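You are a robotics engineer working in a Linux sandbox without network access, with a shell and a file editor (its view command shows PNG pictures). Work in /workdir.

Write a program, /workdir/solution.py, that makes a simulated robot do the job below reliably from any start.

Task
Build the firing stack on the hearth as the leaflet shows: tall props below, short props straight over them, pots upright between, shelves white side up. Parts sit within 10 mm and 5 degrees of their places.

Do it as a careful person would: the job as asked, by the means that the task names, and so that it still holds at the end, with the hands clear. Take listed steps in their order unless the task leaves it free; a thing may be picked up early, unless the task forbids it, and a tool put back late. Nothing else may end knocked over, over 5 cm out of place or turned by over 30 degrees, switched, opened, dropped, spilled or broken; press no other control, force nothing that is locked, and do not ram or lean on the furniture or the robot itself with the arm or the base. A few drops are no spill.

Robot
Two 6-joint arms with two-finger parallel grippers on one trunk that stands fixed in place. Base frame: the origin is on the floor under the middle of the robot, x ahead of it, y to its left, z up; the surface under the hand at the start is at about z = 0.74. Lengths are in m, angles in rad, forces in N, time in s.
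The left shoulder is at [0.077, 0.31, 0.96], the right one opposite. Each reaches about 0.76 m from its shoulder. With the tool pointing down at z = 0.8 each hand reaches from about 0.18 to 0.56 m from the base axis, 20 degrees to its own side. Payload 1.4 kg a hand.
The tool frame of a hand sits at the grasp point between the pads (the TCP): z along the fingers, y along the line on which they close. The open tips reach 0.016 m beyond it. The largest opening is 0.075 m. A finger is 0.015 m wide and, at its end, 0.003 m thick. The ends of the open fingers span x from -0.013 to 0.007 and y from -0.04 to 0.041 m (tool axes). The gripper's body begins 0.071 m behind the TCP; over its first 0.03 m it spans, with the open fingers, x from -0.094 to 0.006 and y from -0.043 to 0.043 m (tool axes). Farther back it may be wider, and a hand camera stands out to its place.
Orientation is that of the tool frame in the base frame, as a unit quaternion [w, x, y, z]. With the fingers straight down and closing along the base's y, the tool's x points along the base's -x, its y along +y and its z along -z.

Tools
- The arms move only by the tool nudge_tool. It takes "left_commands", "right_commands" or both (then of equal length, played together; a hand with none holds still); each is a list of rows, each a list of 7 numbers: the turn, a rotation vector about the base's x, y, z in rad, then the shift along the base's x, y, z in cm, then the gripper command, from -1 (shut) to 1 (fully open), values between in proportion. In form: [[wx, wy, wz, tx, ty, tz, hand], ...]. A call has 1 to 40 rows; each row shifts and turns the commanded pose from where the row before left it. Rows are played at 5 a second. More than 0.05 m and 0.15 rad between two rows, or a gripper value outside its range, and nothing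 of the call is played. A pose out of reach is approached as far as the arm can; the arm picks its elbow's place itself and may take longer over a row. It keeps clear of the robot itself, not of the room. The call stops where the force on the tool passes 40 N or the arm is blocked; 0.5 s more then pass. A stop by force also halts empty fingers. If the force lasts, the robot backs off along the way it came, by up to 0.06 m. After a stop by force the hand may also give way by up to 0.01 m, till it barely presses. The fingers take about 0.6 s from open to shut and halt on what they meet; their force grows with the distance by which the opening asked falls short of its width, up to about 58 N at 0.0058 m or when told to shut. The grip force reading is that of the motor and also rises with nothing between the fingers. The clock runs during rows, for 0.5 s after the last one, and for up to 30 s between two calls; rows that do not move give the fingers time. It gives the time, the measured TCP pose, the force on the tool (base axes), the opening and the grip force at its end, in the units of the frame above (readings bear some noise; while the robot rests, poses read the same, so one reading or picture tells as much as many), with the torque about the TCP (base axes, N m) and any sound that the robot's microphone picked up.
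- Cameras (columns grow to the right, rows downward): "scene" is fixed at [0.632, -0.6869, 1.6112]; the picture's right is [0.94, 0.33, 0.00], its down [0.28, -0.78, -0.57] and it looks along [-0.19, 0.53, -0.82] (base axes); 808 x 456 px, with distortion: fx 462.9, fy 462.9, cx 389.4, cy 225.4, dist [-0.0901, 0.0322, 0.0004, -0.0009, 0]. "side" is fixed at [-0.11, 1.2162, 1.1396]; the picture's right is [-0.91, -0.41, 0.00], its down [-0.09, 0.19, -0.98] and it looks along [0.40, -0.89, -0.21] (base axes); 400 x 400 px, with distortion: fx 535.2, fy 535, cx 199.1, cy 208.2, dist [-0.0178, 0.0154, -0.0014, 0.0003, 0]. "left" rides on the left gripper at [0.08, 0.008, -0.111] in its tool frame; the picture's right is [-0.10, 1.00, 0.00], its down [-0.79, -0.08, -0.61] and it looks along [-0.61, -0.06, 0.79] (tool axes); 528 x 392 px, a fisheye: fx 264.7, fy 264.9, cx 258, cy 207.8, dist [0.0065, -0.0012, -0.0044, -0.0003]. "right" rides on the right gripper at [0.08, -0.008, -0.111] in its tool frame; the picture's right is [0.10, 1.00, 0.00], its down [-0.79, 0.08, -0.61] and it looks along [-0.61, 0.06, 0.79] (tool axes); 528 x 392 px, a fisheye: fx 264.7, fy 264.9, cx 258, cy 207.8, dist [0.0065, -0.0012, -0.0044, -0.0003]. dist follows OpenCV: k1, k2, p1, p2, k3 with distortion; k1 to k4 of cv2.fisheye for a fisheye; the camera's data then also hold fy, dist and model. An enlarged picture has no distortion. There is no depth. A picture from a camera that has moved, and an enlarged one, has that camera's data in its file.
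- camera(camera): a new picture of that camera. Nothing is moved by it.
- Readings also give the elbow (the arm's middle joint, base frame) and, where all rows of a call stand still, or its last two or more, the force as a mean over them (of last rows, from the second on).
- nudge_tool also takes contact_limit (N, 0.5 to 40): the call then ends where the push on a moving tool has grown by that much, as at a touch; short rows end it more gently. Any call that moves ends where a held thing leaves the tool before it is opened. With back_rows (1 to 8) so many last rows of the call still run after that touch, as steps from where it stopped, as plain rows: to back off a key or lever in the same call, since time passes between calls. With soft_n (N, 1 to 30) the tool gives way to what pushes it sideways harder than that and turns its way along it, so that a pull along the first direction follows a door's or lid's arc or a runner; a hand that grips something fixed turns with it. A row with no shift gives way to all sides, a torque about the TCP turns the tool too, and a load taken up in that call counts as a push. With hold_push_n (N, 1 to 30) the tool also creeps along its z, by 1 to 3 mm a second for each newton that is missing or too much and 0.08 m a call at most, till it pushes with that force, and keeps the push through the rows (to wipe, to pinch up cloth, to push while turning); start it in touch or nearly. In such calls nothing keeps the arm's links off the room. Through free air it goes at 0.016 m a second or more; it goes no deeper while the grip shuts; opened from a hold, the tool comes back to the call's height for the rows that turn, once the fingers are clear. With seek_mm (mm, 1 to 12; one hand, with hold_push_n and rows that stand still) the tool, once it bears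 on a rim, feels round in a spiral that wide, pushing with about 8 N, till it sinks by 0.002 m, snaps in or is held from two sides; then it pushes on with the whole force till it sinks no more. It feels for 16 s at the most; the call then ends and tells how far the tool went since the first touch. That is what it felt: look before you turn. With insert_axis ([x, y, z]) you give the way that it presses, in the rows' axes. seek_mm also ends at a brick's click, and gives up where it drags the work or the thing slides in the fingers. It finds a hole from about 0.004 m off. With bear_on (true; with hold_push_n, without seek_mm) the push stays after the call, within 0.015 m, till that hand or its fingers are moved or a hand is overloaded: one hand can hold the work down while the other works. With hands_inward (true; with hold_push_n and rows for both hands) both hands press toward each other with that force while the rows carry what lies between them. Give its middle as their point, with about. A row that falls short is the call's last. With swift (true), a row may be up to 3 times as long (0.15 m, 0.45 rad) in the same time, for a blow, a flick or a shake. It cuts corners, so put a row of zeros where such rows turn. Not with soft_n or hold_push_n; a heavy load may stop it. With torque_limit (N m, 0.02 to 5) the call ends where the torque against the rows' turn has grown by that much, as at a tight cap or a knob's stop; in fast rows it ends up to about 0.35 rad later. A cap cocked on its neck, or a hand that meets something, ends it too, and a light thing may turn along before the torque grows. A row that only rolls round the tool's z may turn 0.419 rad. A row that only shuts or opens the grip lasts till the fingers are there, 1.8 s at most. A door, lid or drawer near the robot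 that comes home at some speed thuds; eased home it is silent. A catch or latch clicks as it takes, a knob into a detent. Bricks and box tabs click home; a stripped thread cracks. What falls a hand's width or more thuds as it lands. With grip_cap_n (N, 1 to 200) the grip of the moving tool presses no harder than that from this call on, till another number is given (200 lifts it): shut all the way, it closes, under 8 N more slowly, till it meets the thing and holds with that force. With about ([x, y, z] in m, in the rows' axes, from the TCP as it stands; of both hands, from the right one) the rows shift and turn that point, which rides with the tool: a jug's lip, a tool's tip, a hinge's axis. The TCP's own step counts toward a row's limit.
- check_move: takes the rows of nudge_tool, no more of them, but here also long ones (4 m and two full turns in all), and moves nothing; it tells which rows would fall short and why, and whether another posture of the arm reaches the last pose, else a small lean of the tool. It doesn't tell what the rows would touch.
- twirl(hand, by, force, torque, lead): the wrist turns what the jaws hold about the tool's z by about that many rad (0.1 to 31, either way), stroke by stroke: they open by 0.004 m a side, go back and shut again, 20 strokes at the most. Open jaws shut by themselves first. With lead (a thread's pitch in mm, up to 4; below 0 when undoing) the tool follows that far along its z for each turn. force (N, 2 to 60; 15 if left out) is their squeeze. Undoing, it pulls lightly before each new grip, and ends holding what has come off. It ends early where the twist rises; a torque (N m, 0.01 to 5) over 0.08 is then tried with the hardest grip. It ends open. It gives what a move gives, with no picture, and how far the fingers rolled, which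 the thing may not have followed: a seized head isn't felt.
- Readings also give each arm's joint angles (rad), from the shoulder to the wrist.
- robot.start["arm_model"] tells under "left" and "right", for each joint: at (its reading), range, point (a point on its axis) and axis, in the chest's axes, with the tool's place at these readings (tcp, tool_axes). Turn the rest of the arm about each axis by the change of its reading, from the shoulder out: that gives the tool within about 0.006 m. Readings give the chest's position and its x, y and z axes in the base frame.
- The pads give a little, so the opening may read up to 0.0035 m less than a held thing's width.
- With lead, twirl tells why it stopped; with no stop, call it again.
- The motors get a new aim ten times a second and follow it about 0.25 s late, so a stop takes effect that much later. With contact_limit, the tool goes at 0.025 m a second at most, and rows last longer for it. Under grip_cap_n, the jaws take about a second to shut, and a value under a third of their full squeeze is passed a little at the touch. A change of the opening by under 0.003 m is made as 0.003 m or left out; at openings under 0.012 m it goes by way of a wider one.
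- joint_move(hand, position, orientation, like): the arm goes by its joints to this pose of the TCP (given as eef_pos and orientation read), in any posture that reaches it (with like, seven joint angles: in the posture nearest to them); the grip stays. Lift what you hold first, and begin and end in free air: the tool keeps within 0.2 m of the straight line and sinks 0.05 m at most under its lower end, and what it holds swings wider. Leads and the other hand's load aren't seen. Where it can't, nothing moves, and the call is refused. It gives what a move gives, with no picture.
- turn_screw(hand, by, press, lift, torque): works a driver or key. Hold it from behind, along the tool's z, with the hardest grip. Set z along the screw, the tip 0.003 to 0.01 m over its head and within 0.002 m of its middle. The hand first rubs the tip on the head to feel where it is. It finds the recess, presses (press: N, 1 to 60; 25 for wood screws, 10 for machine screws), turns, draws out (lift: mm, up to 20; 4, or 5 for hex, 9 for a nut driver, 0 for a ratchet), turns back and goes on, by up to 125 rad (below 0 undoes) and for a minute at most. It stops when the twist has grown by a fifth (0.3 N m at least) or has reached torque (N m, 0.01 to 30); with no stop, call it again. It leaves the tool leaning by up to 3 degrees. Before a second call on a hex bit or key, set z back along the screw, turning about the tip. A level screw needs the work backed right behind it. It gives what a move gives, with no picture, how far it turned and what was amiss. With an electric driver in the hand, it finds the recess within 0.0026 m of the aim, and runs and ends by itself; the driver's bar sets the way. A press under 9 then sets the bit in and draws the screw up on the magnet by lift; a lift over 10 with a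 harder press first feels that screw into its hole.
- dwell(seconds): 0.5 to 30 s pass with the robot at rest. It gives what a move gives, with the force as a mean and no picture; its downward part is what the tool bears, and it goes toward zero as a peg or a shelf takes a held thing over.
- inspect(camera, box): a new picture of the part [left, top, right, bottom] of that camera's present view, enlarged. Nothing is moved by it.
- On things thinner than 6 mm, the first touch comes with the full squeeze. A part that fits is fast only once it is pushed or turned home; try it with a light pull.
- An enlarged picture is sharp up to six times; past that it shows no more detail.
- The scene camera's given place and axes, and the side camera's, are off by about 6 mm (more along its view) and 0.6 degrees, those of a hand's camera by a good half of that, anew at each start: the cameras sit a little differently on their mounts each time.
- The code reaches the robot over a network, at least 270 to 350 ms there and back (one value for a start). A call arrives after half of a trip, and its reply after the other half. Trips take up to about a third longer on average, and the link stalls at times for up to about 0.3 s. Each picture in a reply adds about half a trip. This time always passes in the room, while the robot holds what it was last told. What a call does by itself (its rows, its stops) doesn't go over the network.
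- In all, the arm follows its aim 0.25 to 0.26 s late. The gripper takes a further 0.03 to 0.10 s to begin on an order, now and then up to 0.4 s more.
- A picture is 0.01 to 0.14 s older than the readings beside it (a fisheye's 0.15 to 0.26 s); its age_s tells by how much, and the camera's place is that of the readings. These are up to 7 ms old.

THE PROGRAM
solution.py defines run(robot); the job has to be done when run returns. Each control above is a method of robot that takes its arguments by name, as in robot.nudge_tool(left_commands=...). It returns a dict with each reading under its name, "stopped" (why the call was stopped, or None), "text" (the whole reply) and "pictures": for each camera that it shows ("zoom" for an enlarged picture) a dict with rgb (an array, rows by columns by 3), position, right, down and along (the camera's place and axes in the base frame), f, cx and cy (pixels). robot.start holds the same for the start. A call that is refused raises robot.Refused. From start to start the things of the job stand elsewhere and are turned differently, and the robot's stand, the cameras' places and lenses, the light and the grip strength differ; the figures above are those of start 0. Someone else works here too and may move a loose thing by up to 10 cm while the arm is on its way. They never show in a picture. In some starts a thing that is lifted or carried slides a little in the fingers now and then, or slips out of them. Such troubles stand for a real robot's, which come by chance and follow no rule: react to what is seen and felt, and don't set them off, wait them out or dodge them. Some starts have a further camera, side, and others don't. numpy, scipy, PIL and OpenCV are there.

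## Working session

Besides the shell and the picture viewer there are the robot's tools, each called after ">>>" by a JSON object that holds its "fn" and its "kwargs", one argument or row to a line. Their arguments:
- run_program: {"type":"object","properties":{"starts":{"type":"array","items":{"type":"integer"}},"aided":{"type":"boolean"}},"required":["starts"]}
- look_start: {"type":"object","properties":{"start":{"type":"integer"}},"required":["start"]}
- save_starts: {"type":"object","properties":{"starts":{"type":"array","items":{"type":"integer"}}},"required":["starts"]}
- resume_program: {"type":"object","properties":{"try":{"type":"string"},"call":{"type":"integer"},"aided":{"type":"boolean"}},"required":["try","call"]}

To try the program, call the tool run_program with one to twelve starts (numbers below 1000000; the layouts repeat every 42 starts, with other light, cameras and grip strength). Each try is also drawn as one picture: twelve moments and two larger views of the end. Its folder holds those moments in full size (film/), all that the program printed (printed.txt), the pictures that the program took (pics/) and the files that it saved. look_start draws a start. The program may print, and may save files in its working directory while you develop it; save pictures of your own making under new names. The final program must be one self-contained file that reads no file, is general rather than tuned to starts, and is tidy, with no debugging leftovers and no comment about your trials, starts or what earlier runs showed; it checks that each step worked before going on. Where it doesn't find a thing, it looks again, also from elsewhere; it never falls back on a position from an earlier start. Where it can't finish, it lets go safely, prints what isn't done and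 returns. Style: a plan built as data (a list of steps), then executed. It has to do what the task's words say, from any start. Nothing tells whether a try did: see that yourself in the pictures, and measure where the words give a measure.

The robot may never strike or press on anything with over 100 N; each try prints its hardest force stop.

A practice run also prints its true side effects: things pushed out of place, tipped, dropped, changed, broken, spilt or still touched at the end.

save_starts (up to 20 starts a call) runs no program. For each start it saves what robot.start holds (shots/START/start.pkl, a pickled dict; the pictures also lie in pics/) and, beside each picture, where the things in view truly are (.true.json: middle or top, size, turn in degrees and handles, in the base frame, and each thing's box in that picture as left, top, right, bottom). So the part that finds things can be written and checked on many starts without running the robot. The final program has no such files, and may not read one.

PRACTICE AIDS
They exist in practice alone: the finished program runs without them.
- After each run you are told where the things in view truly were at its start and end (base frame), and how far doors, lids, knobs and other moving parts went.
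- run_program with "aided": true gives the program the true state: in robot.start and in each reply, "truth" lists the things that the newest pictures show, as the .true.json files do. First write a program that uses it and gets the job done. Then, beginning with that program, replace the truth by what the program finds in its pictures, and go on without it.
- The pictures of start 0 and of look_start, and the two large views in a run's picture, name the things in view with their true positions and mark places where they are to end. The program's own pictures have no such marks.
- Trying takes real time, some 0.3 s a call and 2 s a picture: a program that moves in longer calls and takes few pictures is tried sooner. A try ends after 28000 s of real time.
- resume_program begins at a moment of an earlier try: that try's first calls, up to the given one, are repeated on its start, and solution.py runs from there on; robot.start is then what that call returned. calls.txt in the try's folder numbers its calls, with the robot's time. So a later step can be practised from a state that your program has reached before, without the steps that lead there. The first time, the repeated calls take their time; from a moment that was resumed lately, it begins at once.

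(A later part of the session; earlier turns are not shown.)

```bash
cd /workdir; for spec in "024_start38:DONE bowl off \[ 5.7" "024_start33:DONE bowl off \[ 4.4" "023_start29:DONE bowl off \[ 7.2"; do r=${spec%%:*}; p=${spec#*:}; f=$(find runs/$r -name log.txt); n=$(grep -n "$p" $f | head -1 | cut -d: -f1); echo "== $r"; head -n $n $f | grep "^TAKE\|^PUT" | tail -2; sed -n "$((n-15)),$((n))p" $f | cut -c1-190; done
```

```text
== 024_start38
TAKE bowl left pitch 47/47 tilt 0/0 cost 1.7 at [730.8 253.3 740. ] cpu 80
PUT [487.6 -12.1 865. ]
   load slid [-0.5  0.2  0.  -0.  -0.9  0. ] err[-2.8  0.8  1.7] tilt 0.3/1
   #455 t868 l glide n9 cmd [ -1.    0.1 -52.9] did [ -0.1  -0.3 -46.1] at [484.6 -13.6 908. ] lag [-0.6  1.4 -6.5] F [ 0.4 -0.7  0.8] w46.2 g9.1 
   look100 l [976 772] corr [-0.1  0.1  0.3  0.   0.   0. ] 
   load slid [-0.8  0.1  0.1 -0.1 -0.1  0. ] err[-3.2  0.8  2. ] tilt 1.0/1
   #458 t871 l settle n2 cmd [ 0.2  0.9 -5.8] did [-0.7  0.8 -7.4] at [483.9 -12.7 900.9] lag [ 0.2  1.5 -4.6] F [-0.3  0.3 -1.4] w46.2 g9.0 
   #459 t873 l lower n3 cmd [ 0.9  0.3 -5.8] did [ 1.   1.8 -5.1] at [485.  -11.  895.8] lag [ 0.1  0.2 -5.3] F [-1.6  1.3  0.1] w46.2 g8.8 
   #460 t874 l lower n3 cmd [-0.2 -1.5 -3.1] did [-0.7 -2.2 -2.3] at [484.3 -13.2 893.5] lag [ 0.7  1.  -6.2] F [ 0.3 -1.1  0.1] w46.2 g9.3 
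   #461 t876 l lower n2 cmd [ 0.6  0.9 -2.1] did [ 0.7  0.8 -2.2] at [485.  -12.4 891.3] lag [ 0.6  1.1 -6.1] F [-0.1 -0.1  1.6] w46.2 g9.0 
   #462 t877 l lower n2 cmd [-0.1  0.  -2.1] did [-0.   0.3 -0. ] at [485.  -12.1 891.3] lag [ 0.5  0.9 -8.1] F [-1.1  1.2  0.5] w46.2 g9.2 
   #463 t878 l lower n2 cmd [-0.1 -0.3 -2. ] did [ 1.2 -1.6 -0.5] at [486.2 -13.7 890.8] lag [-0.9  2.3 -9.7] F [-2.3  2.1 -0.1] w46.2 g9.4 
   #464 t880 l relax n3 cmd [-1.1 -0.8  6.7] did [-0.3 -0.7  1. ] at [485.9 -14.4 891.9] lag [-1.6  2.2 -4.3] F [ 0.4 -0.5  0.3] w46.2 g9.3 
   #465 t881 l open n2 cmd [0. 0. 0.] did [-0.1  0.1 -0.5] at [485.7 -14.3 891.4] lag [ 0.4  0.6 -0.6] F [ 0.9 -0.2  0.3] w59.0 g0.1 
   #466 t883 l glide n6 cmd [ 0.7  0.8 60.1] did [-0.8  1.9 53.4] at [484.9 -12.4 944.8] lag [ 1.3 -1.4  6. ] F [ 0.7 -0.3 -1. ] w59.0 g0.1 
   look101 l [1172  861] corr [-0.6 -1.  -0.2  0.1  0.  -0.1] LOW ('beaker', (49, 19))
   confirm bowl [154  94] rel [-48.3  -3.  125. ] err[1.6 0.1 0. ] tilt 0.0/0
DONE bowl off [ 5.7 -2.9  0.  -0.   0.  -0. ]
== 024_start33
TAKE bowl right pitch 52/52 tilt 0/0 cost 2.5 at [ 705.6 -186.8  740. ] cpu 65
PUT [469.4  -0.4 865. ]
   #381 t696 r glide n2 cmd [-1.1  1.4  3.9] did [-0.6  1.   0.3] at [466.5  -1.7 895.1] lag [-0.6  1.5  5.6] F [ 0.7  0.  -1.1] w44.5 g13.6 
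   look90 r [584 460] corr [ 0.6 -1.  -1.1 -0.2  0.1 -0.2] LOW ('beaker', (30, 11))
   load slid [-0.5  0.2  0.1 -0.  -0.1  0. ] err[-3.5  0.   0.4] tilt 0.3/0
   #384 t699 r settle n2 cmd [-0.3  0.9  3.6] did [-1.6  0.6  0.8] at [465.4  -2.1 895. ] lag [0.7 1.8 8.4] F [-0.3  0.  -0.5] w44.5 g14.2 
   #385 t700 r settle n2 cmd [1.  0.4 3.1] did [1.6 0.3 4.8] at [467.   -1.8 899.8] lag [0.  2.  6.4] F [-0.5 -0.9 -1.6] w44.5 g13.5 
   #386 t702 r lower n4 cmd [-0.4  0.5 -6.6] did [0.5 2.8 0.7] at [467.4   1.  900.5] lag [-0.7 -0.5 -0.9] F [-0.4 -0.8  0.5] w44.5 g13.7 
   #387 t703 r lower n3 cmd [-0.7 -2.4 -4.2] did [-1.  -2.  -4.5] at [466.4  -1.  896. ] lag [-0.5 -1.  -0.4] F [-0.7  0.2 -0.4] w44.5 g13.5 
   #388 t705 r lower n3 cmd [ 0.2 -0.4 -4.8] did [-0.4  0.3 -4. ] at [466.   -0.7 892. ] lag [ 0.1 -1.8 -1.1] F [-0.2 -0.2  0.2] w44.5 g12.9 
   #389 t706 r lower n2 cmd [ 0.6 -0.8 -2.8] did [ 0.2 -1.3 -3.7] at [466.2  -1.9 888.3] lag [ 0.5 -1.4 -0.1] F [ 0.1 -0.4  0.5] w44.5 g13.3 
   #390 t707 r lower n2 cmd [ 0.4  0.4 -1.9] did [ 1.3  1.  -1.1] at [467.5  -0.9 887.2] lag [-0.3 -2.  -1. ] F [-0.2 -0.1  0. ] w44.5 g13.5 
   #391 t708 r relax n2 cmd [-1.7  0.4 -2.6] did [-0.6 -0.3 -0.6] at [466.9  -1.2 886.6] lag [-1.4 -1.3 -2.9] F [-0.2  0.9  1.3] w44.5 g13.4 
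   #392 t710 r open n2 cmd [0. 0. 0.] did [0.1 0.5 0.2] at [467.   -0.7 886.8] lag [ 0.5 -0.2  0.4] F [0.7 0.5 0.5] w57.5 g0.0 
   #393 t712 r glide n6 cmd [ 1.  -0.4 60. ] did [-1.9 -1.  50.1] at [465.1  -1.7 936.8] lag [ 2.3  0.7 10.4] F [-0.6 -0.1 -1.4] w57.5 g0.1 
   look91 r [733 528] corr [ 0.3  1.8  0.1  0.  -0.1  0.1] LOW ('beaker', (36, 11))
   confirm bowl [113  68] rel [ 30.7 -44.1 125. ] err[1.3 0.4 0. ] tilt 0.0/0
DONE bowl off [ 4.4  3.1  0.  -0.   0.  -0. ]
== 023_start29
TAKE bowl right pitch 37/37 tilt 0/0 cost 3.0 at [621.7  12.7 740. ] cpu 38
PUT [ 350.9 -196.8  740. ]
   look22 r [902 772] corr [-0.2 -1.   1.3 -0.  -0.  -0.1] 
   load slid [-0.1  0.1  0.   0.1  0.   0. ] err[-0.3  0.2  1. ] tilt 0.2/0
   #67 t158 r settle n2 cmd [-0.2  1.  -3.1] did [-0.6  0.4 -4.4] at [ 347.  -199.1  786.4] lag [ 0.3  1.1 -1.1] F [-0.5 -0.4  0.7] w45.2 g13.2 
   #68 t160 r lower n4 cmd [ 0.3  0.9 -8.5] did [ 0.8 -0.  -7.6] at [ 347.8 -199.1  778.8] lag [-0.1  2.1 -1.8] F [ 0.5 -0.1  0.4] w45.2 g12.6 
   #69 t161 r lower n3 cmd [-0.4  1.  -4.6] did [ 2.5  1.  -2.6] at [ 350.3 -198.2  776.2] lag [-3.   2.  -3.6] F [ 0.  -0.8  3.6] w45.2 g12.8 
   #70 t163 r lower n3 cmd [-3.   0.  -3.2] did [-0.4  1.  -0.4] at [ 349.9 -197.2  775.8] lag [-5.5  0.9 -6.3] F [-2.  -1.8  6.4] w45.2 g13.4 
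   #71 t164 r lower n3 cmd [-2.6 -1.1 -3. ] did [-0.  -0.3 -0.4] at [ 349.9 -197.5  775.3] lag [-8.   0.1 -8.7] F [-3.  -0.8  6.7] w45.2 g13.6 
   #72 t166 r lower n3 cmd [-2.6 -0.7 -2.7] did [ 0.2  0.3 -0.2] at [ 350.1 -197.2  775.1] lag [-10.7  -1.  -11. ] F [-3.9 -1.7  9.7] w45.2 g13.0 
   #73 t167 r lower n3 cmd [-2.8 -1.1 -2.6] did [ 1.9  0.7 -0.7] at [ 352.  -196.4  774.4] lag [-15.4  -2.8 -12.7] F [-3.2 -1.4 10.5] w45.2 g12.6 
   #74 t168 r lower n3 cmd [-4.8 -1.8 -2.1] did [ 0.  0. -0.] at [ 352.  -196.4  774.4] lag [-20.   -4.7 -14.6] F [-2.2 -1.5  9. ] w45.2 g12.0 
   #75 t170 r relax n5 cmd [18.1  3.3 14. ] did [0.8 0.2 0.6] at [ 352.8 -196.3  775. ] lag [-3.1 -1.1 -2.1] F [-0.9 -0.4  0.7] w45.2 g11.8 
   #76 t172 r open n2 cmd [0. 0. 0.] did [-0.6 -0.3 -0.4] at [ 352.2 -196.5  774.7] lag [-0.2  0.1 -0.3] F [-0.6  0.   1. ] w58.1 g0.1 
   #77 t174 r glide n6 cmd [ 0.5  0.  61.4] did [-2.2 -2.5 57.8] at [ 350.  -199.1  832.5] lag [2.  2.7 1.9] F [-0.5 -0.1 -0.8] w58.1 g0.0 
   look23 r [1330 1120] corr [-0.5  0.2 -0.2 -0.1  0.1  0.1] 
   confirm bowl [147 110] rel [-142.8 -148.2    0. ] err[1.8 1.2 0. ] tilt 0.0/0
DONE bowl off [ 7.2  1.8  0.   0.  -0.   0. ]
```

```bash
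cd /workdir; cat src/b2_parts.py
```

```text
@dataclass
class Shape:
    parts: list
    radius: float
    height: float

    @property
    def bound(self):
        return np.hypot(self.radius, self.height / 2) + MM

    @cached_property
    def corners(self):
        return np.vstack([part.corners for part in self.parts])


def pot(name, outside, wall, bevel):
    """A turned pot from the (radius, height) points of its outside; its rim is a ridge."""
    lip, height = outside[-1]
    profile = [(r, z, name) for r, z in [(0, 0), *outside[:-1]]]
    profile += [(lip, height - bevel, name + " rim"), (lip - wall / 2, height, name + " rim")]
    profile += [(r - wall, np.clip(z, wall, height - bevel), name + " inside") for r, z in outside[::-1]] + [(0, wall)]
    return Shape([Lathe(profile)], max(r for r, _ in outside) * MM, height * MM)


def tube(radius, bore, height, bevel, side, top, inside):
    profile = [(bore, 0, side), (radius - bevel, 0, side), (radius, bevel, side), (radius, height - bevel, side),
               (radius - bevel, height, top), (bore, height, inside), (bore, 0)]
    return Shape([Lathe(profile)], radius * MM, height * MM)


def box(xs, ys, zs):
    return list(itertools.product(xs, ys, zs))


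# Sections of a finger in the tool frame (mm): z, least x, thickness, set-back of the inner face.
FINGER = np.array([(16.6, -3.4, 2.5, 0), (10, -10.4, 3.8, 0), (-8, -25.6, 6.7, 0.3), (-24, -40, 13, 1.4),
                   (-42, -56, 20.6, 1.8), (-58, -94, 24, 1.8)])
FINGER_EDGE = 7.0
FULL_OPENING = 75.2 * MM


def hand_shape(opening, whole=True):
    """The two fingers and, if whole, a rough body behind them."""
    inner = opening / 2 / MM
    blocks = [Block([(x, side * (inner + y), z) for z, least, thick, back in pair for x, y in
                     ((least, back), (least, back + thick / 2), (FINGER_EDGE, back), (FINGER_EDGE, thick))], "hand")
              for side in (-1, 1) for pair in zip(FINGER, FINGER[1:])]
    return Shape(blocks + [Block(box((-96, 8), (-62, 62), (-92, -56)), "hand")] * whole, 0.16, 0.0)


HEARTH_HEIGHT = 40 * MM
CIRCLE = 54 * MM                        # rings, white spots and all that stands over them lie on this circle


def hearth_shape():
    """The x axis points to the ring at the back."""
    slab = Lathe([(108, 0, "hearth edge"), (108, 6, "band"), (108, 26, "hearth edge"), (108, 37, "hearth"),
                  (106, 40, "hearth"), (0, 40)])
    ring = [(19, 0, "ring"), (18, 5, "ring top"), (15, 5, "ring"), (13.3, 0)]
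    rings = [Lathe(ring, polar(CIRCLE, a * DEG, HEARTH_HEIGHT)) for a in (0, 120, 240)]
    spots = [Lathe([(22, 0.2, "spot"), (0, 0.2)], polar(CIRCLE, a * DEG, HEARTH_HEIGHT)) for a in (60, 180, 300)]
    return Shape([slab] + rings + spots, 108 * MM, 45 * MM)


def cone_pack_shape():
    """The x axis runs along the clay pat, from the yellow cone to the pink one."""
    pat = Block([(x * (22 - a), y * (10 - b), z) for x in (-1, 1) for y in (-1, 1)
                 for a, b in ((0.3, 2), (2, 0.3)) for z in (0.5, 11.8)], "pat", "pat top")
    cones = [Block([polar(r, a * DEG, z) + (x + lean, 0, 0) for r, z, lean in ((5.3, 11, 0), (1.1, 49.8, 5))
                    for a in (0, 120, 240)], colour)
             for x, colour in ((-13, "yellow cone"), (0, "white cone"), (13, "pink cone"))]
    return Shape([pat] + cones, 24 * MM, 50 * MM)


SHAPES = {
    "hearth": hearth_shape(),
    "tall prop": tube(12.45, 5, 75, 1, "prop", "prop top", "prop bore"),
    "short prop": tube(12.45, 5, 45, 1, "prop", "prop top", "prop bore"),
    "shelf": tube(81.5, 26.6, 10, 0.6, "shelf edge", "shelf", "shelf edge"),
    "beaker": pot("beaker", [(17.1, 0), (19.8, 5.6), (22.3, 60)], 3.2, 0.5),
    "bowl": pot("bowl", [(14.3, 0), (22.5, 12.4), (23.9, 32)], 3, 1.1),
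    "vase": pot("vase", [(15.8, 0), (22.6, 17.1), (22.8, 32.6), (12, 52.2), (12.8, 62)], 3, 1.1),
    "cone pack": cone_pack_shape(),
    "leaflet": Shape([Block([(x, y, z) for y in (-220, 220) for x, z in ((0, 0), (154, 246), (157, 244), (3, 0))],
                            "paper")], 0.27, 0.246),
}


def is_round(kind):
    return kind not in ("cone pack", "hearth", "leaflet")
```

>>> {"fn": "run_program", "kwargs": {
  "starts": [42,43,44,45,46,47,48,49,50,51,52,54],
  "aided": true
}}

```text
start 42: the program ran to its end; ended at 1005 s after 525 calls; force stops 0; side effects: none; picture: runs/025_start42/film.png
truly, at the start (base frame, m): tall kiln prop middle [0.329, 0.054, 0.777], turned -98.0 degrees; raw blue beaker middle [0.303, -0.019, 0.77], turned 114.0 degrees; tall kiln prop middle [0.283, 0.244, 0.777], turned -96.0 degrees; raw blue beaker middle [0.315, -0.306, 0.77], turned -15.0 degrees; tall kiln prop middle [0.327, 0.358, 0.777], turned -52.0 degrees; raw blue beaker middle [0.475, -0.376, 0.77], turned 133.0 degrees; kiln shelf middle [0.474, 0.194, 0.759], turned -120.0 degrees; short kiln prop middle [0.315, 0.133, 0.762], turned -112.0 degrees; raw pink bowl middle [0.411, 0.364, 0.756], turned 73.0 degrees; short kiln prop middle [0.354, -0.112, 0.762], turned -90.0 degrees; raw pink bowl middle [0.438, 0.469, 0.756], turned -86.0 degrees; short kiln prop middle [0.285, -0.185, 0.762], turned 16.0 degrees; raw pink bowl middle [0.568, -0.367, 0.756], turned 18.0 degrees; kiln shelf middle [0.485, -0.192, 0.759], turned -103.0 degrees; raw green vase middle [0.421, -0.507, 0.771], turned -38.0 degrees; cone pack middle [0.592, 0.385, 0.765], turned 125.0 degrees
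truly, at the end (base frame, m): tall kiln prop middle [0.412, 0.047, 0.817], turned -98.0 degrees; raw blue beaker middle [0.467, 0.047, 0.81], turned 150.0 degrees; tall kiln prop middle [0.412, -0.047, 0.817], turned -76.0 degrees; raw blue beaker middle [0.386, 0.001, 0.81], turned 94.0 degrees; tall kiln prop middle [0.494, -0.001, 0.817], turned -123.0 degrees; raw blue beaker middle [0.467, -0.045, 0.81], turned 173.0 degrees; kiln shelf middle [0.44, 0.0, 0.915], turned -121.0 degrees; short kiln prop middle [0.413, 0.047, 0.887], turned -104.0 degrees; raw pink bowl middle [0.468, 0.044, 0.881], turned 34.0 degrees; short kiln prop middle [0.498, 0.002, 0.887], turned -101.0 degrees; raw pink bowl middle [0.383, -0.002, 0.881], turned 163.0 degrees; short kiln prop middle [0.412, -0.047, 0.887], turned 6.0 degrees; raw pink bowl middle [0.469, -0.044, 0.881], turned 58.0 degrees; kiln shelf middle [0.438, 0.0, 0.86], turned -93.0 degrees; raw green vase middle [0.441, -0.054, 0.951], turned 22.0 degrees; cone pack middle [0.441, 0.053, 0.945], turned -1.0 degrees
END calls 525 pics 156 filled 16 cpu 80

start 43: the program ran to its end; ended at 1031 s after 594 calls; force stops 0; side effects: none; picture: runs/025_start43/film.png
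truly, at the start (base frame, m): tall kiln prop middle [0.471, 0.098, 0.777], turned -97.0 degrees; raw blue beaker middle [0.402, -0.052, 0.77], turned 4.0 degrees; tall kiln prop middle [0.419, 0.215, 0.777], turned -86.0 degrees; raw blue beaker middle [0.424, -0.338, 0.77], turned -122.0 degrees; tall kiln prop middle [0.516, 0.371, 0.777], turned -1.0 degrees; raw blue beaker middle [0.479, -0.516, 0.77], turned 144.0 degrees; kiln shelf middle [0.555, 0.225, 0.759], turned -90.0 degrees; short kiln prop middle [0.407, 0.061, 0.762], turned -124.0 degrees; raw pink bowl middle [0.658, 0.383, 0.756], turned -164.0 degrees; short kiln prop middle [0.412, -0.106, 0.762], turned 2.0 degrees; raw pink bowl middle [0.719, 0.25, 0.756], turned 173.0 degrees; short kiln prop middle [0.385, -0.173, 0.762], turned 42.0 degrees; raw pink bowl middle [0.407, -0.451, 0.756], turned 92.0 degrees; kiln shelf middle [0.584, -0.252, 0.759], turned -118.0 degrees; raw green vase middle [0.669, -0.084, 0.771], turned -77.0 degrees; cone pack middle [0.466, 0.412, 0.765], turned 54.0 degrees
truly, at the end (base frame, m): tall kiln prop middle [0.512, 0.047, 0.817], turned -67.0 degrees; raw blue beaker middle [0.568, 0.047, 0.81], turned 3.0 degrees; tall kiln prop middle [0.593, 0.0, 0.817], turned -97.0 degrees; raw blue beaker middle [0.568, -0.047, 0.81], turned -92.0 degrees; tall kiln prop middle [0.513, -0.047, 0.817], turned -29.0 degrees; raw blue beaker middle [0.487, 0.001, 0.81], turned 173.0 degrees; kiln shelf middle [0.539, 0.0, 0.86], turned -101.0 degrees; short kiln prop middle [0.595, 0.001, 0.887], turned -114.0 degrees; raw pink bowl middle [0.485, -0.002, 0.881], turned 92.0 degrees; short kiln prop middle [0.513, 0.048, 0.887], turned 27.0 degrees; raw pink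 bowl middle [0.568, 0.046, 0.881], turned 172.0 degrees; short kiln prop middle [0.512, -0.047, 0.887], turned 52.0 degrees; raw pink bowl middle [0.57, -0.044, 0.881], turned 141.0 degrees; kiln shelf middle [0.539, 0.0, 0.915], turned -99.0 degrees; raw green vase middle [0.538, -0.055, 0.951], turned -113.0 degrees; cone pack middle [0.539, 0.053, 0.945], turned 0.0 degrees
END calls 594 pics 158 filled 16 cpu 82

start 44: the program ran to its end; ended at 967 s after 545 calls; force stops 0; side effects: none; picture: runs/025_start44/film.png
truly, at the start (base frame, m): tall kiln prop middle [0.323, 0.115, 0.777], turned -48.0 degrees; raw blue beaker middle [0.547, -0.302, 0.77], turned -14.0 degrees; tall kiln prop middle [0.322, 0.282, 0.777], turned -70.0 degrees; raw blue beaker middle [0.32, -0.219, 0.77], turned 178.0 degrees; tall kiln prop middle [0.301, 0.341, 0.777], turned -56.0 degrees; raw blue beaker middle [0.342, -0.349, 0.77], turned -166.0 degrees; kiln shelf middle [0.481, 0.243, 0.759], turned -97.0 degrees; short kiln prop middle [0.294, 0.188, 0.762], turned -81.0 degrees; raw pink bowl middle [0.426, 0.381, 0.756], turned -73.0 degrees; short kiln prop middle [0.291, -0.012, 0.762], turned -115.0 degrees; raw pink bowl middle [0.329, 0.47, 0.756], turned -174.0 degrees; short kiln prop middle [0.315, -0.094, 0.762], turned -113.0 degrees; raw pink bowl middle [0.502, -0.406, 0.756], turned 60.0 degrees; kiln shelf middle [0.447, -0.166, 0.759], turned -90.0 degrees; raw green vase middle [0.58, -0.187, 0.771], turned -15.0 degrees; cone pack middle [0.549, 0.414, 0.765], turned -150.0 degrees
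truly, at the end (base frame, m): tall kiln prop middle [0.495, 0.05, 0.817], turned -48.0 degrees; raw blue beaker middle [0.466, 0.004, 0.81], turned 7.0 degrees; tall kiln prop middle [0.412, 0.004, 0.817], turned -79.0 degrees; raw blue beaker middle [0.466, 0.097, 0.81], turned -141.0 degrees; tall kiln prop middle [0.412, 0.096, 0.817], turned -96.0 degrees; raw blue beaker middle [0.385, 0.051, 0.81], turned -65.0 degrees; kiln shelf middle [0.438, 0.049, 0.86], turned -117.0 degrees; short kiln prop middle [0.412, 0.097, 0.887], turned -60.0 degrees; raw pink bowl middle [0.468, 0.095, 0.881], turned -111.0 degrees; short kiln prop middle [0.494, 0.051, 0.887], turned -85.0 degrees; raw pink bowl middle [0.385, 0.048, 0.881], turned 77.0 degrees; short kiln prop middle [0.413, 0.003, 0.887], turned -112.0 degrees; raw pink bowl middle [0.467, 0.004, 0.881], turned 91.0 degrees; kiln shelf middle [0.44, 0.05, 0.915], turned -80.0 degrees; raw green vase middle [0.441, -0.003, 0.951], turned 15.0 degrees; cone pack middle [0.441, 0.106, 0.945], turned 0.0 degrees
END calls 545 pics 152 filled 16 cpu 71

start 45: the program ran to its end; ended at 1064 s after 576 calls; force stops 0; side effects: none; picture: runs/025_start45/film.png
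truly, at the start (base frame, m): tall kiln prop middle [0.341, 0.063, 0.777], turned -99.0 degrees; raw blue beaker middle [0.327, -0.476, 0.77], turned 14.0 degrees; tall kiln prop middle [0.341, 0.193, 0.777], turned -49.0 degrees; raw blue beaker middle [0.315, -0.342, 0.77], turned -72.0 degrees; tall kiln prop middle [0.385, 0.288, 0.777], turned -95.0 degrees; raw blue beaker middle [0.479, -0.371, 0.77], turned -154.0 degrees; kiln shelf middle [0.497, 0.163, 0.759], turned -85.0 degrees; short kiln prop middle [0.349, 0.145, 0.762], turned -93.0 degrees; raw pink bowl middle [0.46, 0.431, 0.756], turned 92.0 degrees; short kiln prop middle [0.361, -0.208, 0.762], turned -114.0 degrees; raw pink bowl middle [0.487, 0.326, 0.756], turned -157.0 degrees; short kiln prop middle [0.315, -0.208, 0.762], turned -93.0 degrees; raw pink bowl middle [0.714, -0.316, 0.756], turned -98.0 degrees; kiln shelf middle [0.498, -0.236, 0.759], turned -84.0 degrees; raw green vase middle [0.543, -0.487, 0.771], turned -106.0 degrees; cone pack middle [0.541, 0.043, 0.765], turned 16.0 degrees
truly, at the end (base frame, m): tall kiln prop middle [0.413, -0.098, 0.817], turned -111.0 degrees; raw blue beaker middle [0.467, -0.097, 0.81], turned 93.0 degrees; tall kiln prop middle [0.494, -0.051, 0.817], turned -92.0 degrees; raw blue beaker middle [0.386, -0.05, 0.81], turned 56.0 degrees; tall kiln prop middle [0.412, -0.003, 0.817], turned -127.0 degrees; raw blue beaker middle [0.466, -0.005, 0.81], turned -166.0 degrees; kiln shelf middle [0.44, -0.051, 0.915], turned -97.0 degrees; short kiln prop middle [0.412, -0.003, 0.887], turned -119.0 degrees; raw pink bowl middle [0.383, -0.052, 0.881], turned -16.0 degrees; short kiln prop middle [0.493, -0.049, 0.887], turned -85.0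 degrees; raw pink bowl middle [0.467, -0.005, 0.881], turned -179.0 degrees; short kiln prop middle [0.412, -0.098, 0.887], turned -94.0 degrees; raw pink bowl middle [0.47, -0.096, 0.881], turned -91.0 degrees; kiln shelf middle [0.44, -0.051, 0.86], turned -62.0 degrees; raw green vase middle [0.44, -0.103, 0.951], turned -57.0 degrees; cone pack middle [0.439, 0.004, 0.945], turned 0.0 degrees
END calls 576 pics 167 filled 16 cpu 95

start 46: the program ran to its end; ended at 1045 s after 578 calls; force stops 0; side effects: none; picture: runs/025_start46/film.png
truly, at the start (base frame, m): tall kiln prop middle [0.323, 0.072, 0.777], turned -80.0 degrees; raw blue beaker middle [0.483, -0.464, 0.77], turned -144.0 degrees; tall kiln prop middle [0.346, 0.231, 0.777], turned -84.0 degrees; raw blue beaker middle [0.748, -0.232, 0.77], turned 0.0 degrees; tall kiln prop middle [0.436, 0.345, 0.777], turned 18.0 degrees; raw blue beaker middle [0.387, -0.42, 0.77], turned 53.0 degrees; kiln shelf middle [0.527, 0.194, 0.759], turned -63.0 degrees; short kiln prop middle [0.368, 0.122, 0.762], turned -118.0 degrees; raw pink bowl middle [0.527, 0.441, 0.756], turned -158.0 degrees; short kiln prop middle [0.346, -0.122, 0.762], turned -127.0 degrees; raw pink bowl middle [0.646, 0.428, 0.756], turned 141.0 degrees; short kiln prop middle [0.348, -0.226, 0.762], turned 62.0 degrees; raw pink bowl middle [0.626, -0.088, 0.756], turned 69.0 degrees; kiln shelf middle [0.477, -0.237, 0.759], turned -95.0 degrees; raw green vase middle [0.598, -0.438, 0.771], turned 109.0 degrees; cone pack middle [0.35, 0.392, 0.765], turned -113.0 degrees
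truly, at the end (base frame, m): tall kiln prop middle [0.463, -0.048, 0.817], turned -101.0 degrees; raw blue beaker middle [0.435, 0.001, 0.81], turned -34.0 degrees; tall kiln prop middle [0.462, 0.047, 0.817], turned -105.0 degrees; raw blue beaker middle [0.518, 0.046, 0.81], turned 0.0 degrees; tall kiln prop middle [0.543, 0.001, 0.817], turned -23.0 degrees; raw blue beaker middle [0.517, -0.046, 0.81], turned 103.0 degrees; kiln shelf middle [0.489, -0.001, 0.915], turned -72.0 degrees; short kiln prop middle [0.462, 0.047, 0.887], turned -108.0 degrees; raw pink bowl middle [0.435, -0.002, 0.881], turned 80.0 degrees; short kiln prop middle [0.543, -0.001, 0.887], turned -138.0 degrees; raw pink bowl middle [0.518, 0.046, 0.881], turned 111.0 degrees; short kiln prop middle [0.461, -0.047, 0.887], turned 81.0 degrees; raw pink bowl middle [0.517, -0.047, 0.881], turned 27.0 degrees; kiln shelf middle [0.488, 0.001, 0.86], turned -85.0 degrees; raw green vase middle [0.49, -0.054, 0.951], turned 149.0 degrees; cone pack middle [0.49, 0.053, 0.945], turned 0.0 degrees
END calls 578 pics 165 filled 16 cpu 99

start 47: the program ran to its end; ended at 973 s after 529 calls; force stops 0; side effects: none; picture: runs/025_start47/film.png
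truly, at the start (base frame, m): tall kiln prop middle [0.373, 0.081, 0.777], turned 124.0 degrees; raw blue beaker middle [0.572, -0.341, 0.77], turned -82.0 degrees; tall kiln prop middle [0.368, 0.209, 0.777], turned -91.0 degrees; raw blue beaker middle [0.513, -0.428, 0.77], turned -170.0 degrees; tall kiln prop middle [0.374, 0.346, 0.777], turned 77.0 degrees; raw blue beaker middle [0.387, -0.409, 0.77], turned 41.0 degrees; kiln shelf middle [0.523, 0.267, 0.759], turned -90.0 degrees; short kiln prop middle [0.342, 0.028, 0.762], turned -138.0 degrees; raw pink bowl middle [0.349, 0.463, 0.756], turned 157.0 degrees; short kiln prop middle [0.367, -0.048, 0.762], turned 87.0 degrees; raw pink bowl middle [0.725, 0.378, 0.756], turned -57.0 degrees; short kiln prop middle [0.341, -0.106, 0.762], turned -97.0 degrees; raw pink bowl middle [0.492, -0.339, 0.756], turned 176.0 degrees; kiln shelf middle [0.539, -0.162, 0.759], turned -111.0 degrees; raw green vase middle [0.382, -0.168, 0.771], turned 171.0 degrees; cone pack middle [0.505, 0.465, 0.765], turned -3.0 degrees
truly, at the end (base frame, m): tall kiln prop middle [0.462, 0.097, 0.817], turned 112.0 degrees; raw blue beaker middle [0.52, 0.097, 0.81], turned -62.0 degrees; tall kiln prop middle [0.543, 0.049, 0.817], turned -103.0 degrees; raw blue beaker middle [0.515, 0.004, 0.81], turned -131.0 degrees; tall kiln prop middle [0.462, 0.003, 0.817], turned 26.0 degrees; raw blue beaker middle [0.436, 0.052, 0.81], turned 151.0 degrees; kiln shelf middle [0.489, 0.049, 0.86], turned -100.0 degrees; short kiln prop middle [0.543, 0.051, 0.887], turned -99.0 degrees; raw pink bowl middle [0.434, 0.049, 0.881], turned 37.0 degrees; short kiln prop middle [0.462, 0.098, 0.887], turned 107.0 degrees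; raw pink bowl middle [0.518, 0.096, 0.881], turned -79.0 degrees; short kiln prop middle [0.463, 0.003, 0.887], turned -87.0 degrees; raw pink bowl middle [0.518, 0.005, 0.881], turned -156.0 degrees; kiln shelf middle [0.489, 0.05, 0.915], turned -102.0 degrees; raw green vase middle [0.487, -0.006, 0.951], turned -171.0 degrees; cone pack middle [0.489, 0.103, 0.945], turned 0.0 degrees
END calls 529 pics 152 filled 16 cpu 69

start 48: the program ran to its end; ended at 940 s after 538 calls; force stops 0; side effects: none; picture: runs/025_start48/film.png
truly, at the start (base frame, m): tall kiln prop middle [0.392, 0.113, 0.777], turned -71.0 degrees; raw blue beaker middle [0.401, -0.175, 0.77], turned 140.0 degrees; tall kiln prop middle [0.402, 0.195, 0.777], turned 91.0 degrees; raw blue beaker middle [0.704, -0.232, 0.77], turned -49.0 degrees; tall kiln prop middle [0.393, 0.411, 0.777], turned 109.0 degrees; raw blue beaker middle [0.4, -0.281, 0.77], turned -25.0 degrees; kiln shelf middle [0.541, 0.312, 0.759], turned -90.0 degrees; short kiln prop middle [0.405, 0.29, 0.762], turned -91.0 degrees; raw pink bowl middle [0.454, 0.505, 0.756], turned 39.0 degrees; short kiln prop middle [0.417, 0.006, 0.762], turned 140.0 degrees; raw pink bowl middle [0.66, 0.549, 0.756], turned -41.0 degrees; short kiln prop middle [0.413, -0.092, 0.762], turned -89.0 degrees; raw pink bowl middle [0.498, -0.368, 0.756], turned -113.0 degrees; kiln shelf middle [0.54, -0.092, 0.759], turned -96.0 degrees; raw green vase middle [0.401, -0.403, 0.771], turned 79.0 degrees; cone pack middle [0.619, 0.472, 0.765], turned 18.0 degrees
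truly, at the end (base frame, m): tall kiln prop middle [0.593, 0.1, 0.817], turned -70.0 degrees; raw blue beaker middle [0.568, 0.148, 0.81], turned 171.0 degrees; tall kiln prop middle [0.512, 0.146, 0.817], turned 91.0 degrees; raw blue beaker middle [0.487, 0.101, 0.81], turned -59.0 degrees; tall kiln prop middle [0.512, 0.054, 0.817], turned 59.0 degrees; raw blue beaker middle [0.568, 0.055, 0.81], turned -14.0 degrees; kiln shelf middle [0.539, 0.099, 0.86], turned -90.0 degrees; short kiln prop middle [0.511, 0.146, 0.887], turned -111.0 degrees; raw pink bowl middle [0.485, 0.098, 0.881], turned -81.0 degrees; short kiln prop middle [0.514, 0.054, 0.887], turned 150.0 degrees; raw pink bowl middle [0.569, 0.144, 0.881], turned -89.0 degrees; short kiln prop middle [0.593, 0.102, 0.887], turned -58.0 degrees; raw pink bowl middle [0.564, 0.055, 0.881], turned -53.0 degrees; kiln shelf middle [0.54, 0.101, 0.915], turned -66.0 degrees; raw green vase middle [0.541, 0.048, 0.951], turned 140.0 degrees; cone pack middle [0.541, 0.154, 0.945], turned 0.0 degrees
END calls 538 pics 152 filled 16 cpu 66

start 49: the program ran to its end; ended at 1066 s after 561 calls; force stops 0; side effects: none; picture: runs/025_start49/film.png
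truly, at the start (base frame, m): tall kiln prop middle [0.387, 0.0, 0.777], turned -145.0 degrees; raw blue beaker middle [0.409, -0.104, 0.77], turned -176.0 degrees; tall kiln prop middle [0.458, 0.145, 0.777], turned -112.0 degrees; raw blue beaker middle [0.532, -0.578, 0.77], turned -123.0 degrees; tall kiln prop middle [0.389, 0.227, 0.777], turned -99.0 degrees; raw blue beaker middle [0.657, -0.518, 0.77], turned -94.0 degrees; kiln shelf middle [0.6, 0.137, 0.759], turned -76.0 degrees; short kiln prop middle [0.454, 0.058, 0.762], turned -107.0 degrees; raw pink bowl middle [0.414, 0.299, 0.756], turned 56.0 degrees; short kiln prop middle [0.469, -0.282, 0.762], turned -61.0 degrees; raw pink bowl middle [0.666, 0.32, 0.756], turned -94.0 degrees; short kiln prop middle [0.436, -0.188, 0.762], turned -98.0 degrees; raw pink bowl middle [0.397, -0.406, 0.756], turned -135.0 degrees; kiln shelf middle [0.608, -0.291, 0.759], turned -104.0 degrees; raw green vase middle [0.465, -0.484, 0.771], turned 174.0 degrees; cone pack middle [0.405, 0.112, 0.765], turned 92.0 degrees
truly, at the end (base frame, m): tall kiln prop middle [0.513, -0.148, 0.817], turned -168.0 degrees; raw blue beaker middle [0.487, -0.1, 0.81], turned -86.0 degrees; tall kiln prop middle [0.593, -0.101, 0.817], turned -132.0 degrees; raw blue beaker middle [0.566, -0.146, 0.81], turned -73.0 degrees; tall kiln prop middle [0.512, -0.054, 0.817], turned -129.0 degrees; raw blue beaker middle [0.567, -0.051, 0.81], turned -88.0 degrees; kiln shelf middle [0.54, -0.1, 0.915], turned -96.0 degrees; short kiln prop middle [0.514, -0.054, 0.887], turned -127.0 degrees; raw pink bowl middle [0.487, -0.101, 0.881], turned 55.0 degrees; short kiln prop middle [0.512, -0.147, 0.887], turned -40.0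 degrees; raw pink bowl middle [0.57, -0.056, 0.881], turned -104.0 degrees; short kiln prop middle [0.595, -0.1, 0.887], turned -119.0 degrees; raw pink bowl middle [0.567, -0.146, 0.881], turned -94.0 degrees; kiln shelf middle [0.538, -0.099, 0.86], turned -95.0 degrees; raw green vase middle [0.541, -0.153, 0.951], turned -135.0 degrees; cone pack middle [0.543, -0.047, 0.945], turned -1.0 degrees
END calls 561 pics 160 filled 16 cpu 100

start 50: the program ran to its end; ended at 996 s after 524 calls; force stops 0; side effects: none; picture: runs/025_start50/film.png
truly, at the start (base frame, m): tall kiln prop middle [0.29, 0.027, 0.777], turned -25.0 degrees; raw blue beaker middle [0.522, -0.051, 0.77], turned 146.0 degrees; tall kiln prop middle [0.256, 0.183, 0.777], turned -88.0 degrees; raw blue beaker middle [0.256, -0.145, 0.77], turned -60.0 degrees; tall kiln prop middle [0.26, 0.229, 0.777], turned -113.0 degrees; raw blue beaker middle [0.539, -0.365, 0.77], turned -124.0 degrees; kiln shelf middle [0.388, 0.188, 0.759], turned -91.0 degrees; short kiln prop middle [0.306, 0.072, 0.762], turned -90.0 degrees; raw pink bowl middle [0.301, 0.351, 0.756], turned -40.0 degrees; short kiln prop middle [0.232, -0.011, 0.762], turned -136.0 degrees; raw pink bowl middle [0.517, 0.186, 0.756], turned 3.0 degrees; short kiln prop middle [0.239, -0.22, 0.762], turned 74.0 degrees; raw pink bowl middle [0.427, -0.49, 0.756], turned 6.0 degrees; kiln shelf middle [0.405, -0.275, 0.759], turned -90.0 degrees; raw green vase middle [0.276, -0.383, 0.771], turned 60.0 degrees; cone pack middle [0.378, 0.314, 0.765], turned 118.0 degrees
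truly, at the end (base frame, m): tall kiln prop middle [0.364, -0.097, 0.817], turned -136.0 degrees; raw blue beaker middle [0.415, -0.097, 0.81], turned 175.0 degrees; tall kiln prop middle [0.444, -0.051, 0.817], turned -139.0 degrees; raw blue beaker middle [0.417, -0.003, 0.81], turned -10.0 degrees; tall kiln prop middle [0.363, -0.003, 0.817], turned -94.0 degrees; raw blue beaker middle [0.337, -0.05, 0.81], turned -23.0 degrees; kiln shelf middle [0.388, -0.051, 0.915], turned -102.0 degrees; short kiln prop middle [0.362, -0.004, 0.887], turned -81.0 degrees; raw pink bowl middle [0.333, -0.051, 0.881], turned -171.0 degrees; short kiln prop middle [0.445, -0.051, 0.887], turned 163.0 degrees; raw pink bowl middle [0.415, -0.004, 0.881], turned -6.0 degrees; short kiln prop middle [0.363, -0.097, 0.887], turned 23.0 degrees; raw pink bowl middle [0.417, -0.097, 0.881], turned 65.0 degrees; kiln shelf middle [0.388, -0.05, 0.86], turned -50.0 degrees; raw green vase middle [0.39, -0.104, 0.951], turned 149.0 degrees; cone pack middle [0.39, 0.004, 0.945], turned 0.0 degrees
END calls 524 pics 152 filled 16 cpu 75

start 51: the program ran to its end; ended at 1030 s after 611 calls; force stops 0; side effects: none; picture: runs/025_start51/film.png
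truly, at the start (base frame, m): tall kiln prop middle [0.403, -0.058, 0.777], turned -62.0 degrees; raw blue beaker middle [0.579, -0.465, 0.77], turned 30.0 degrees; tall kiln prop middle [0.402, 0.007, 0.777], turned -84.0 degrees; raw blue beaker middle [0.423, -0.349, 0.77], turned -153.0 degrees; tall kiln prop middle [0.388, 0.156, 0.777], turned -125.0 degrees; raw blue beaker middle [0.669, -0.461, 0.77], turned 5.0 degrees; kiln shelf middle [0.545, 0.098, 0.759], turned -102.0 degrees; short kiln prop middle [0.388, 0.067, 0.762], turned -105.0 degrees; raw pink bowl middle [0.397, 0.238, 0.756], turned 29.0 degrees; short kiln prop middle [0.426, -0.18, 0.762], turned -73.0 degrees; raw pink bowl middle [0.477, 0.334, 0.756], turned -64.0 degrees; short kiln prop middle [0.384, -0.277, 0.762], turned 52.0 degrees; raw pink bowl middle [0.544, -0.556, 0.756], turned -175.0 degrees; kiln shelf middle [0.55, -0.322, 0.759], turned -90.0 degrees; raw green vase middle [0.693, -0.279, 0.771], turned 64.0 degrees; cone pack middle [0.509, 0.252, 0.765], turned 92.0 degrees
truly, at the end (base frame, m): tall kiln prop middle [0.512, -0.147, 0.817], turned -43.0 degrees; raw blue beaker middle [0.568, -0.145, 0.81], turned 69.0 degrees; tall kiln prop middle [0.513, -0.054, 0.817], turned -115.0 degrees; raw blue beaker middle [0.486, -0.097, 0.81], turned -53.0 degrees; tall kiln prop middle [0.593, -0.101, 0.817], turned -156.0 degrees; raw blue beaker middle [0.569, -0.053, 0.81], turned 13.0 degrees; kiln shelf middle [0.54, -0.101, 0.915], turned -133.0 degrees; short kiln prop middle [0.515, -0.054, 0.887], turned -126.0 degrees; raw pink bowl middle [0.57, -0.056, 0.881], turned -44.0 degrees; short kiln prop middle [0.594, -0.1, 0.887], turned -83.0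 degrees; raw pink bowl middle [0.487, -0.102, 0.881], turned -76.0 degrees; short kiln prop middle [0.513, -0.146, 0.887], turned 71.0 degrees; raw pink bowl middle [0.568, -0.146, 0.881], turned -126.0 degrees; kiln shelf middle [0.538, -0.099, 0.86], turned -91.0 degrees; raw green vase middle [0.541, -0.156, 0.951], turned 99.0 degrees; cone pack middle [0.541, -0.047, 0.945], turned 0.0 degrees
END calls 611 pics 164 filled 16 cpu 87

start 52: the program ran to its end; ended at 1323 s after 638 calls; force stops 0; side effects: none; picture: runs/025_start52/film.png
truly, at the start (base frame, m): tall kiln prop middle [0.485, 0.144, 0.777], turned 78.0 degrees; raw blue beaker middle [0.656, -0.3, 0.77], turned 97.0 degrees; tall kiln prop middle [0.53, 0.251, 0.777], turned -83.0 degrees; raw blue beaker middle [0.518, -0.308, 0.77], turned -115.0 degrees; tall kiln prop middle [0.435, 0.279, 0.777], turned -106.0 degrees; raw blue beaker middle [0.678, -0.423, 0.77], turned 73.0 degrees; kiln shelf middle [0.668, 0.257, 0.759], turned -77.0 degrees; short kiln prop middle [0.422, 0.176, 0.762], turned 89.0 degrees; raw pink bowl middle [0.472, 0.357, 0.756], turned 178.0 degrees; short kiln prop middle [0.466, 0.015, 0.762], turned 43.0 degrees; raw pink bowl middle [0.638, 0.493, 0.756], turned -94.0 degrees; short kiln prop middle [0.433, -0.096, 0.762], turned -85.0 degrees; raw pink bowl middle [0.461, -0.42, 0.756], turned 54.0 degrees; kiln shelf middle [0.584, -0.161, 0.759], turned -93.0 degrees; raw green vase middle [0.742, -0.17, 0.771], turned -85.0 degrees; cone pack middle [0.485, 0.42, 0.765], turned 65.0 degrees
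truly, at the end (base frame, m): tall kiln prop middle [0.643, 0.05, 0.817], turned 79.0 degrees; raw blue beaker middle [0.536, 0.05, 0.81], turned 99.0 degrees; tall kiln prop middle [0.562, 0.096, 0.817], turned -103.0 degrees; raw blue beaker middle [0.618, 0.097, 0.81], turned -51.0 degrees; tall kiln prop middle [0.563, 0.002, 0.817], turned -135.0 degrees; raw blue beaker middle [0.618, 0.005, 0.81], turned 104.0 degrees; kiln shelf middle [0.588, 0.051, 0.86], turned -85.0 degrees; short kiln prop middle [0.561, 0.096, 0.887], turned 89.0 degrees; raw pink bowl middle [0.54, 0.048, 0.881], turned 138.0 degrees; short kiln prop middle [0.565, 0.002, 0.887], turned 54.0 degrees; raw pink bowl middle [0.618, 0.094, 0.881], turned -104.0 degrees; short kiln prop middle [0.644, 0.05, 0.887], turned -64.0 degrees; raw pink bowl middle [0.62, 0.005, 0.881], turned 84.0 degrees; kiln shelf middle [0.59, 0.052, 0.915], turned -82.0 degrees; raw green vase middle [0.742, -0.17, 0.771], turned -85.0 degrees; cone pack middle [0.59, 0.102, 0.945], turned 0.0 degrees
END calls 638 pics 182 filled 15 cpu 240

start 54: the program ran to its end; ended at 975 s after 548 calls; force stops 0; side effects: none; picture: runs/025_start54/film.png
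truly, at the start (base frame, m): tall kiln prop middle [0.44, 0.18, 0.777], turned 3.0 degrees; raw blue beaker middle [0.552, -0.223, 0.77], turned 162.0 degrees; tall kiln prop middle [0.456, 0.282, 0.777], turned -63.0 degrees; raw blue beaker middle [0.473, -0.206, 0.77], turned 147.0 degrees; tall kiln prop middle [0.481, 0.391, 0.777], turned 102.0 degrees; raw blue beaker middle [0.477, -0.352, 0.77], turned 47.0 degrees; kiln shelf middle [0.6, 0.333, 0.759], turned -94.0 degrees; short kiln prop middle [0.383, 0.239, 0.762], turned 50.0 degrees; raw pink bowl middle [0.406, 0.446, 0.756], turned 71.0 degrees; short kiln prop middle [0.375, 0.021, 0.762], turned 69.0 degrees; raw pink bowl middle [0.528, 0.508, 0.756], turned -79.0 degrees; short kiln prop middle [0.456, -0.02, 0.762], turned 119.0 degrees; raw pink bowl middle [0.587, -0.351, 0.756], turned -169.0 degrees; kiln shelf middle [0.611, -0.081, 0.759], turned -91.0 degrees; raw green vase middle [0.393, -0.224, 0.771], turned -43.0 degrees; cone pack middle [0.584, 0.489, 0.765], turned 78.0 degrees
truly, at the end (base frame, m): tall kiln prop middle [0.594, 0.1, 0.817], turned 23.0 degrees; raw blue beaker middle [0.566, 0.055, 0.81], turned 143.0 degrees; tall kiln prop middle [0.512, 0.147, 0.817], turned -83.0 degrees; raw blue beaker middle [0.57, 0.149, 0.81], turned -153.0 degrees; tall kiln prop middle [0.512, 0.053, 0.817], turned 62.0 degrees; raw blue beaker middle [0.487, 0.102, 0.81], turned 61.0 degrees; kiln shelf middle [0.538, 0.1, 0.86], turned -134.0 degrees; short kiln prop middle [0.511, 0.146, 0.887], turned 40.0 degrees; raw pink bowl middle [0.485, 0.097, 0.881], turned -26.0 degrees; short kiln prop middle [0.512, 0.053, 0.887], turned 79.0 degrees; raw pink bowl middle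 [0.568, 0.146, 0.881], turned -96.0 degrees; short kiln prop middle [0.594, 0.099, 0.887], turned 120.0 degrees; raw pink bowl middle [0.569, 0.055, 0.881], turned -158.0 degrees; kiln shelf middle [0.539, 0.101, 0.915], turned -92.0 degrees; raw green vase middle [0.538, 0.046, 0.951], turned -13.0 degrees; cone pack middle [0.54, 0.153, 0.945], turned 0.0 degrees
END calls 548 pics 157 filled 16 cpu 79
```

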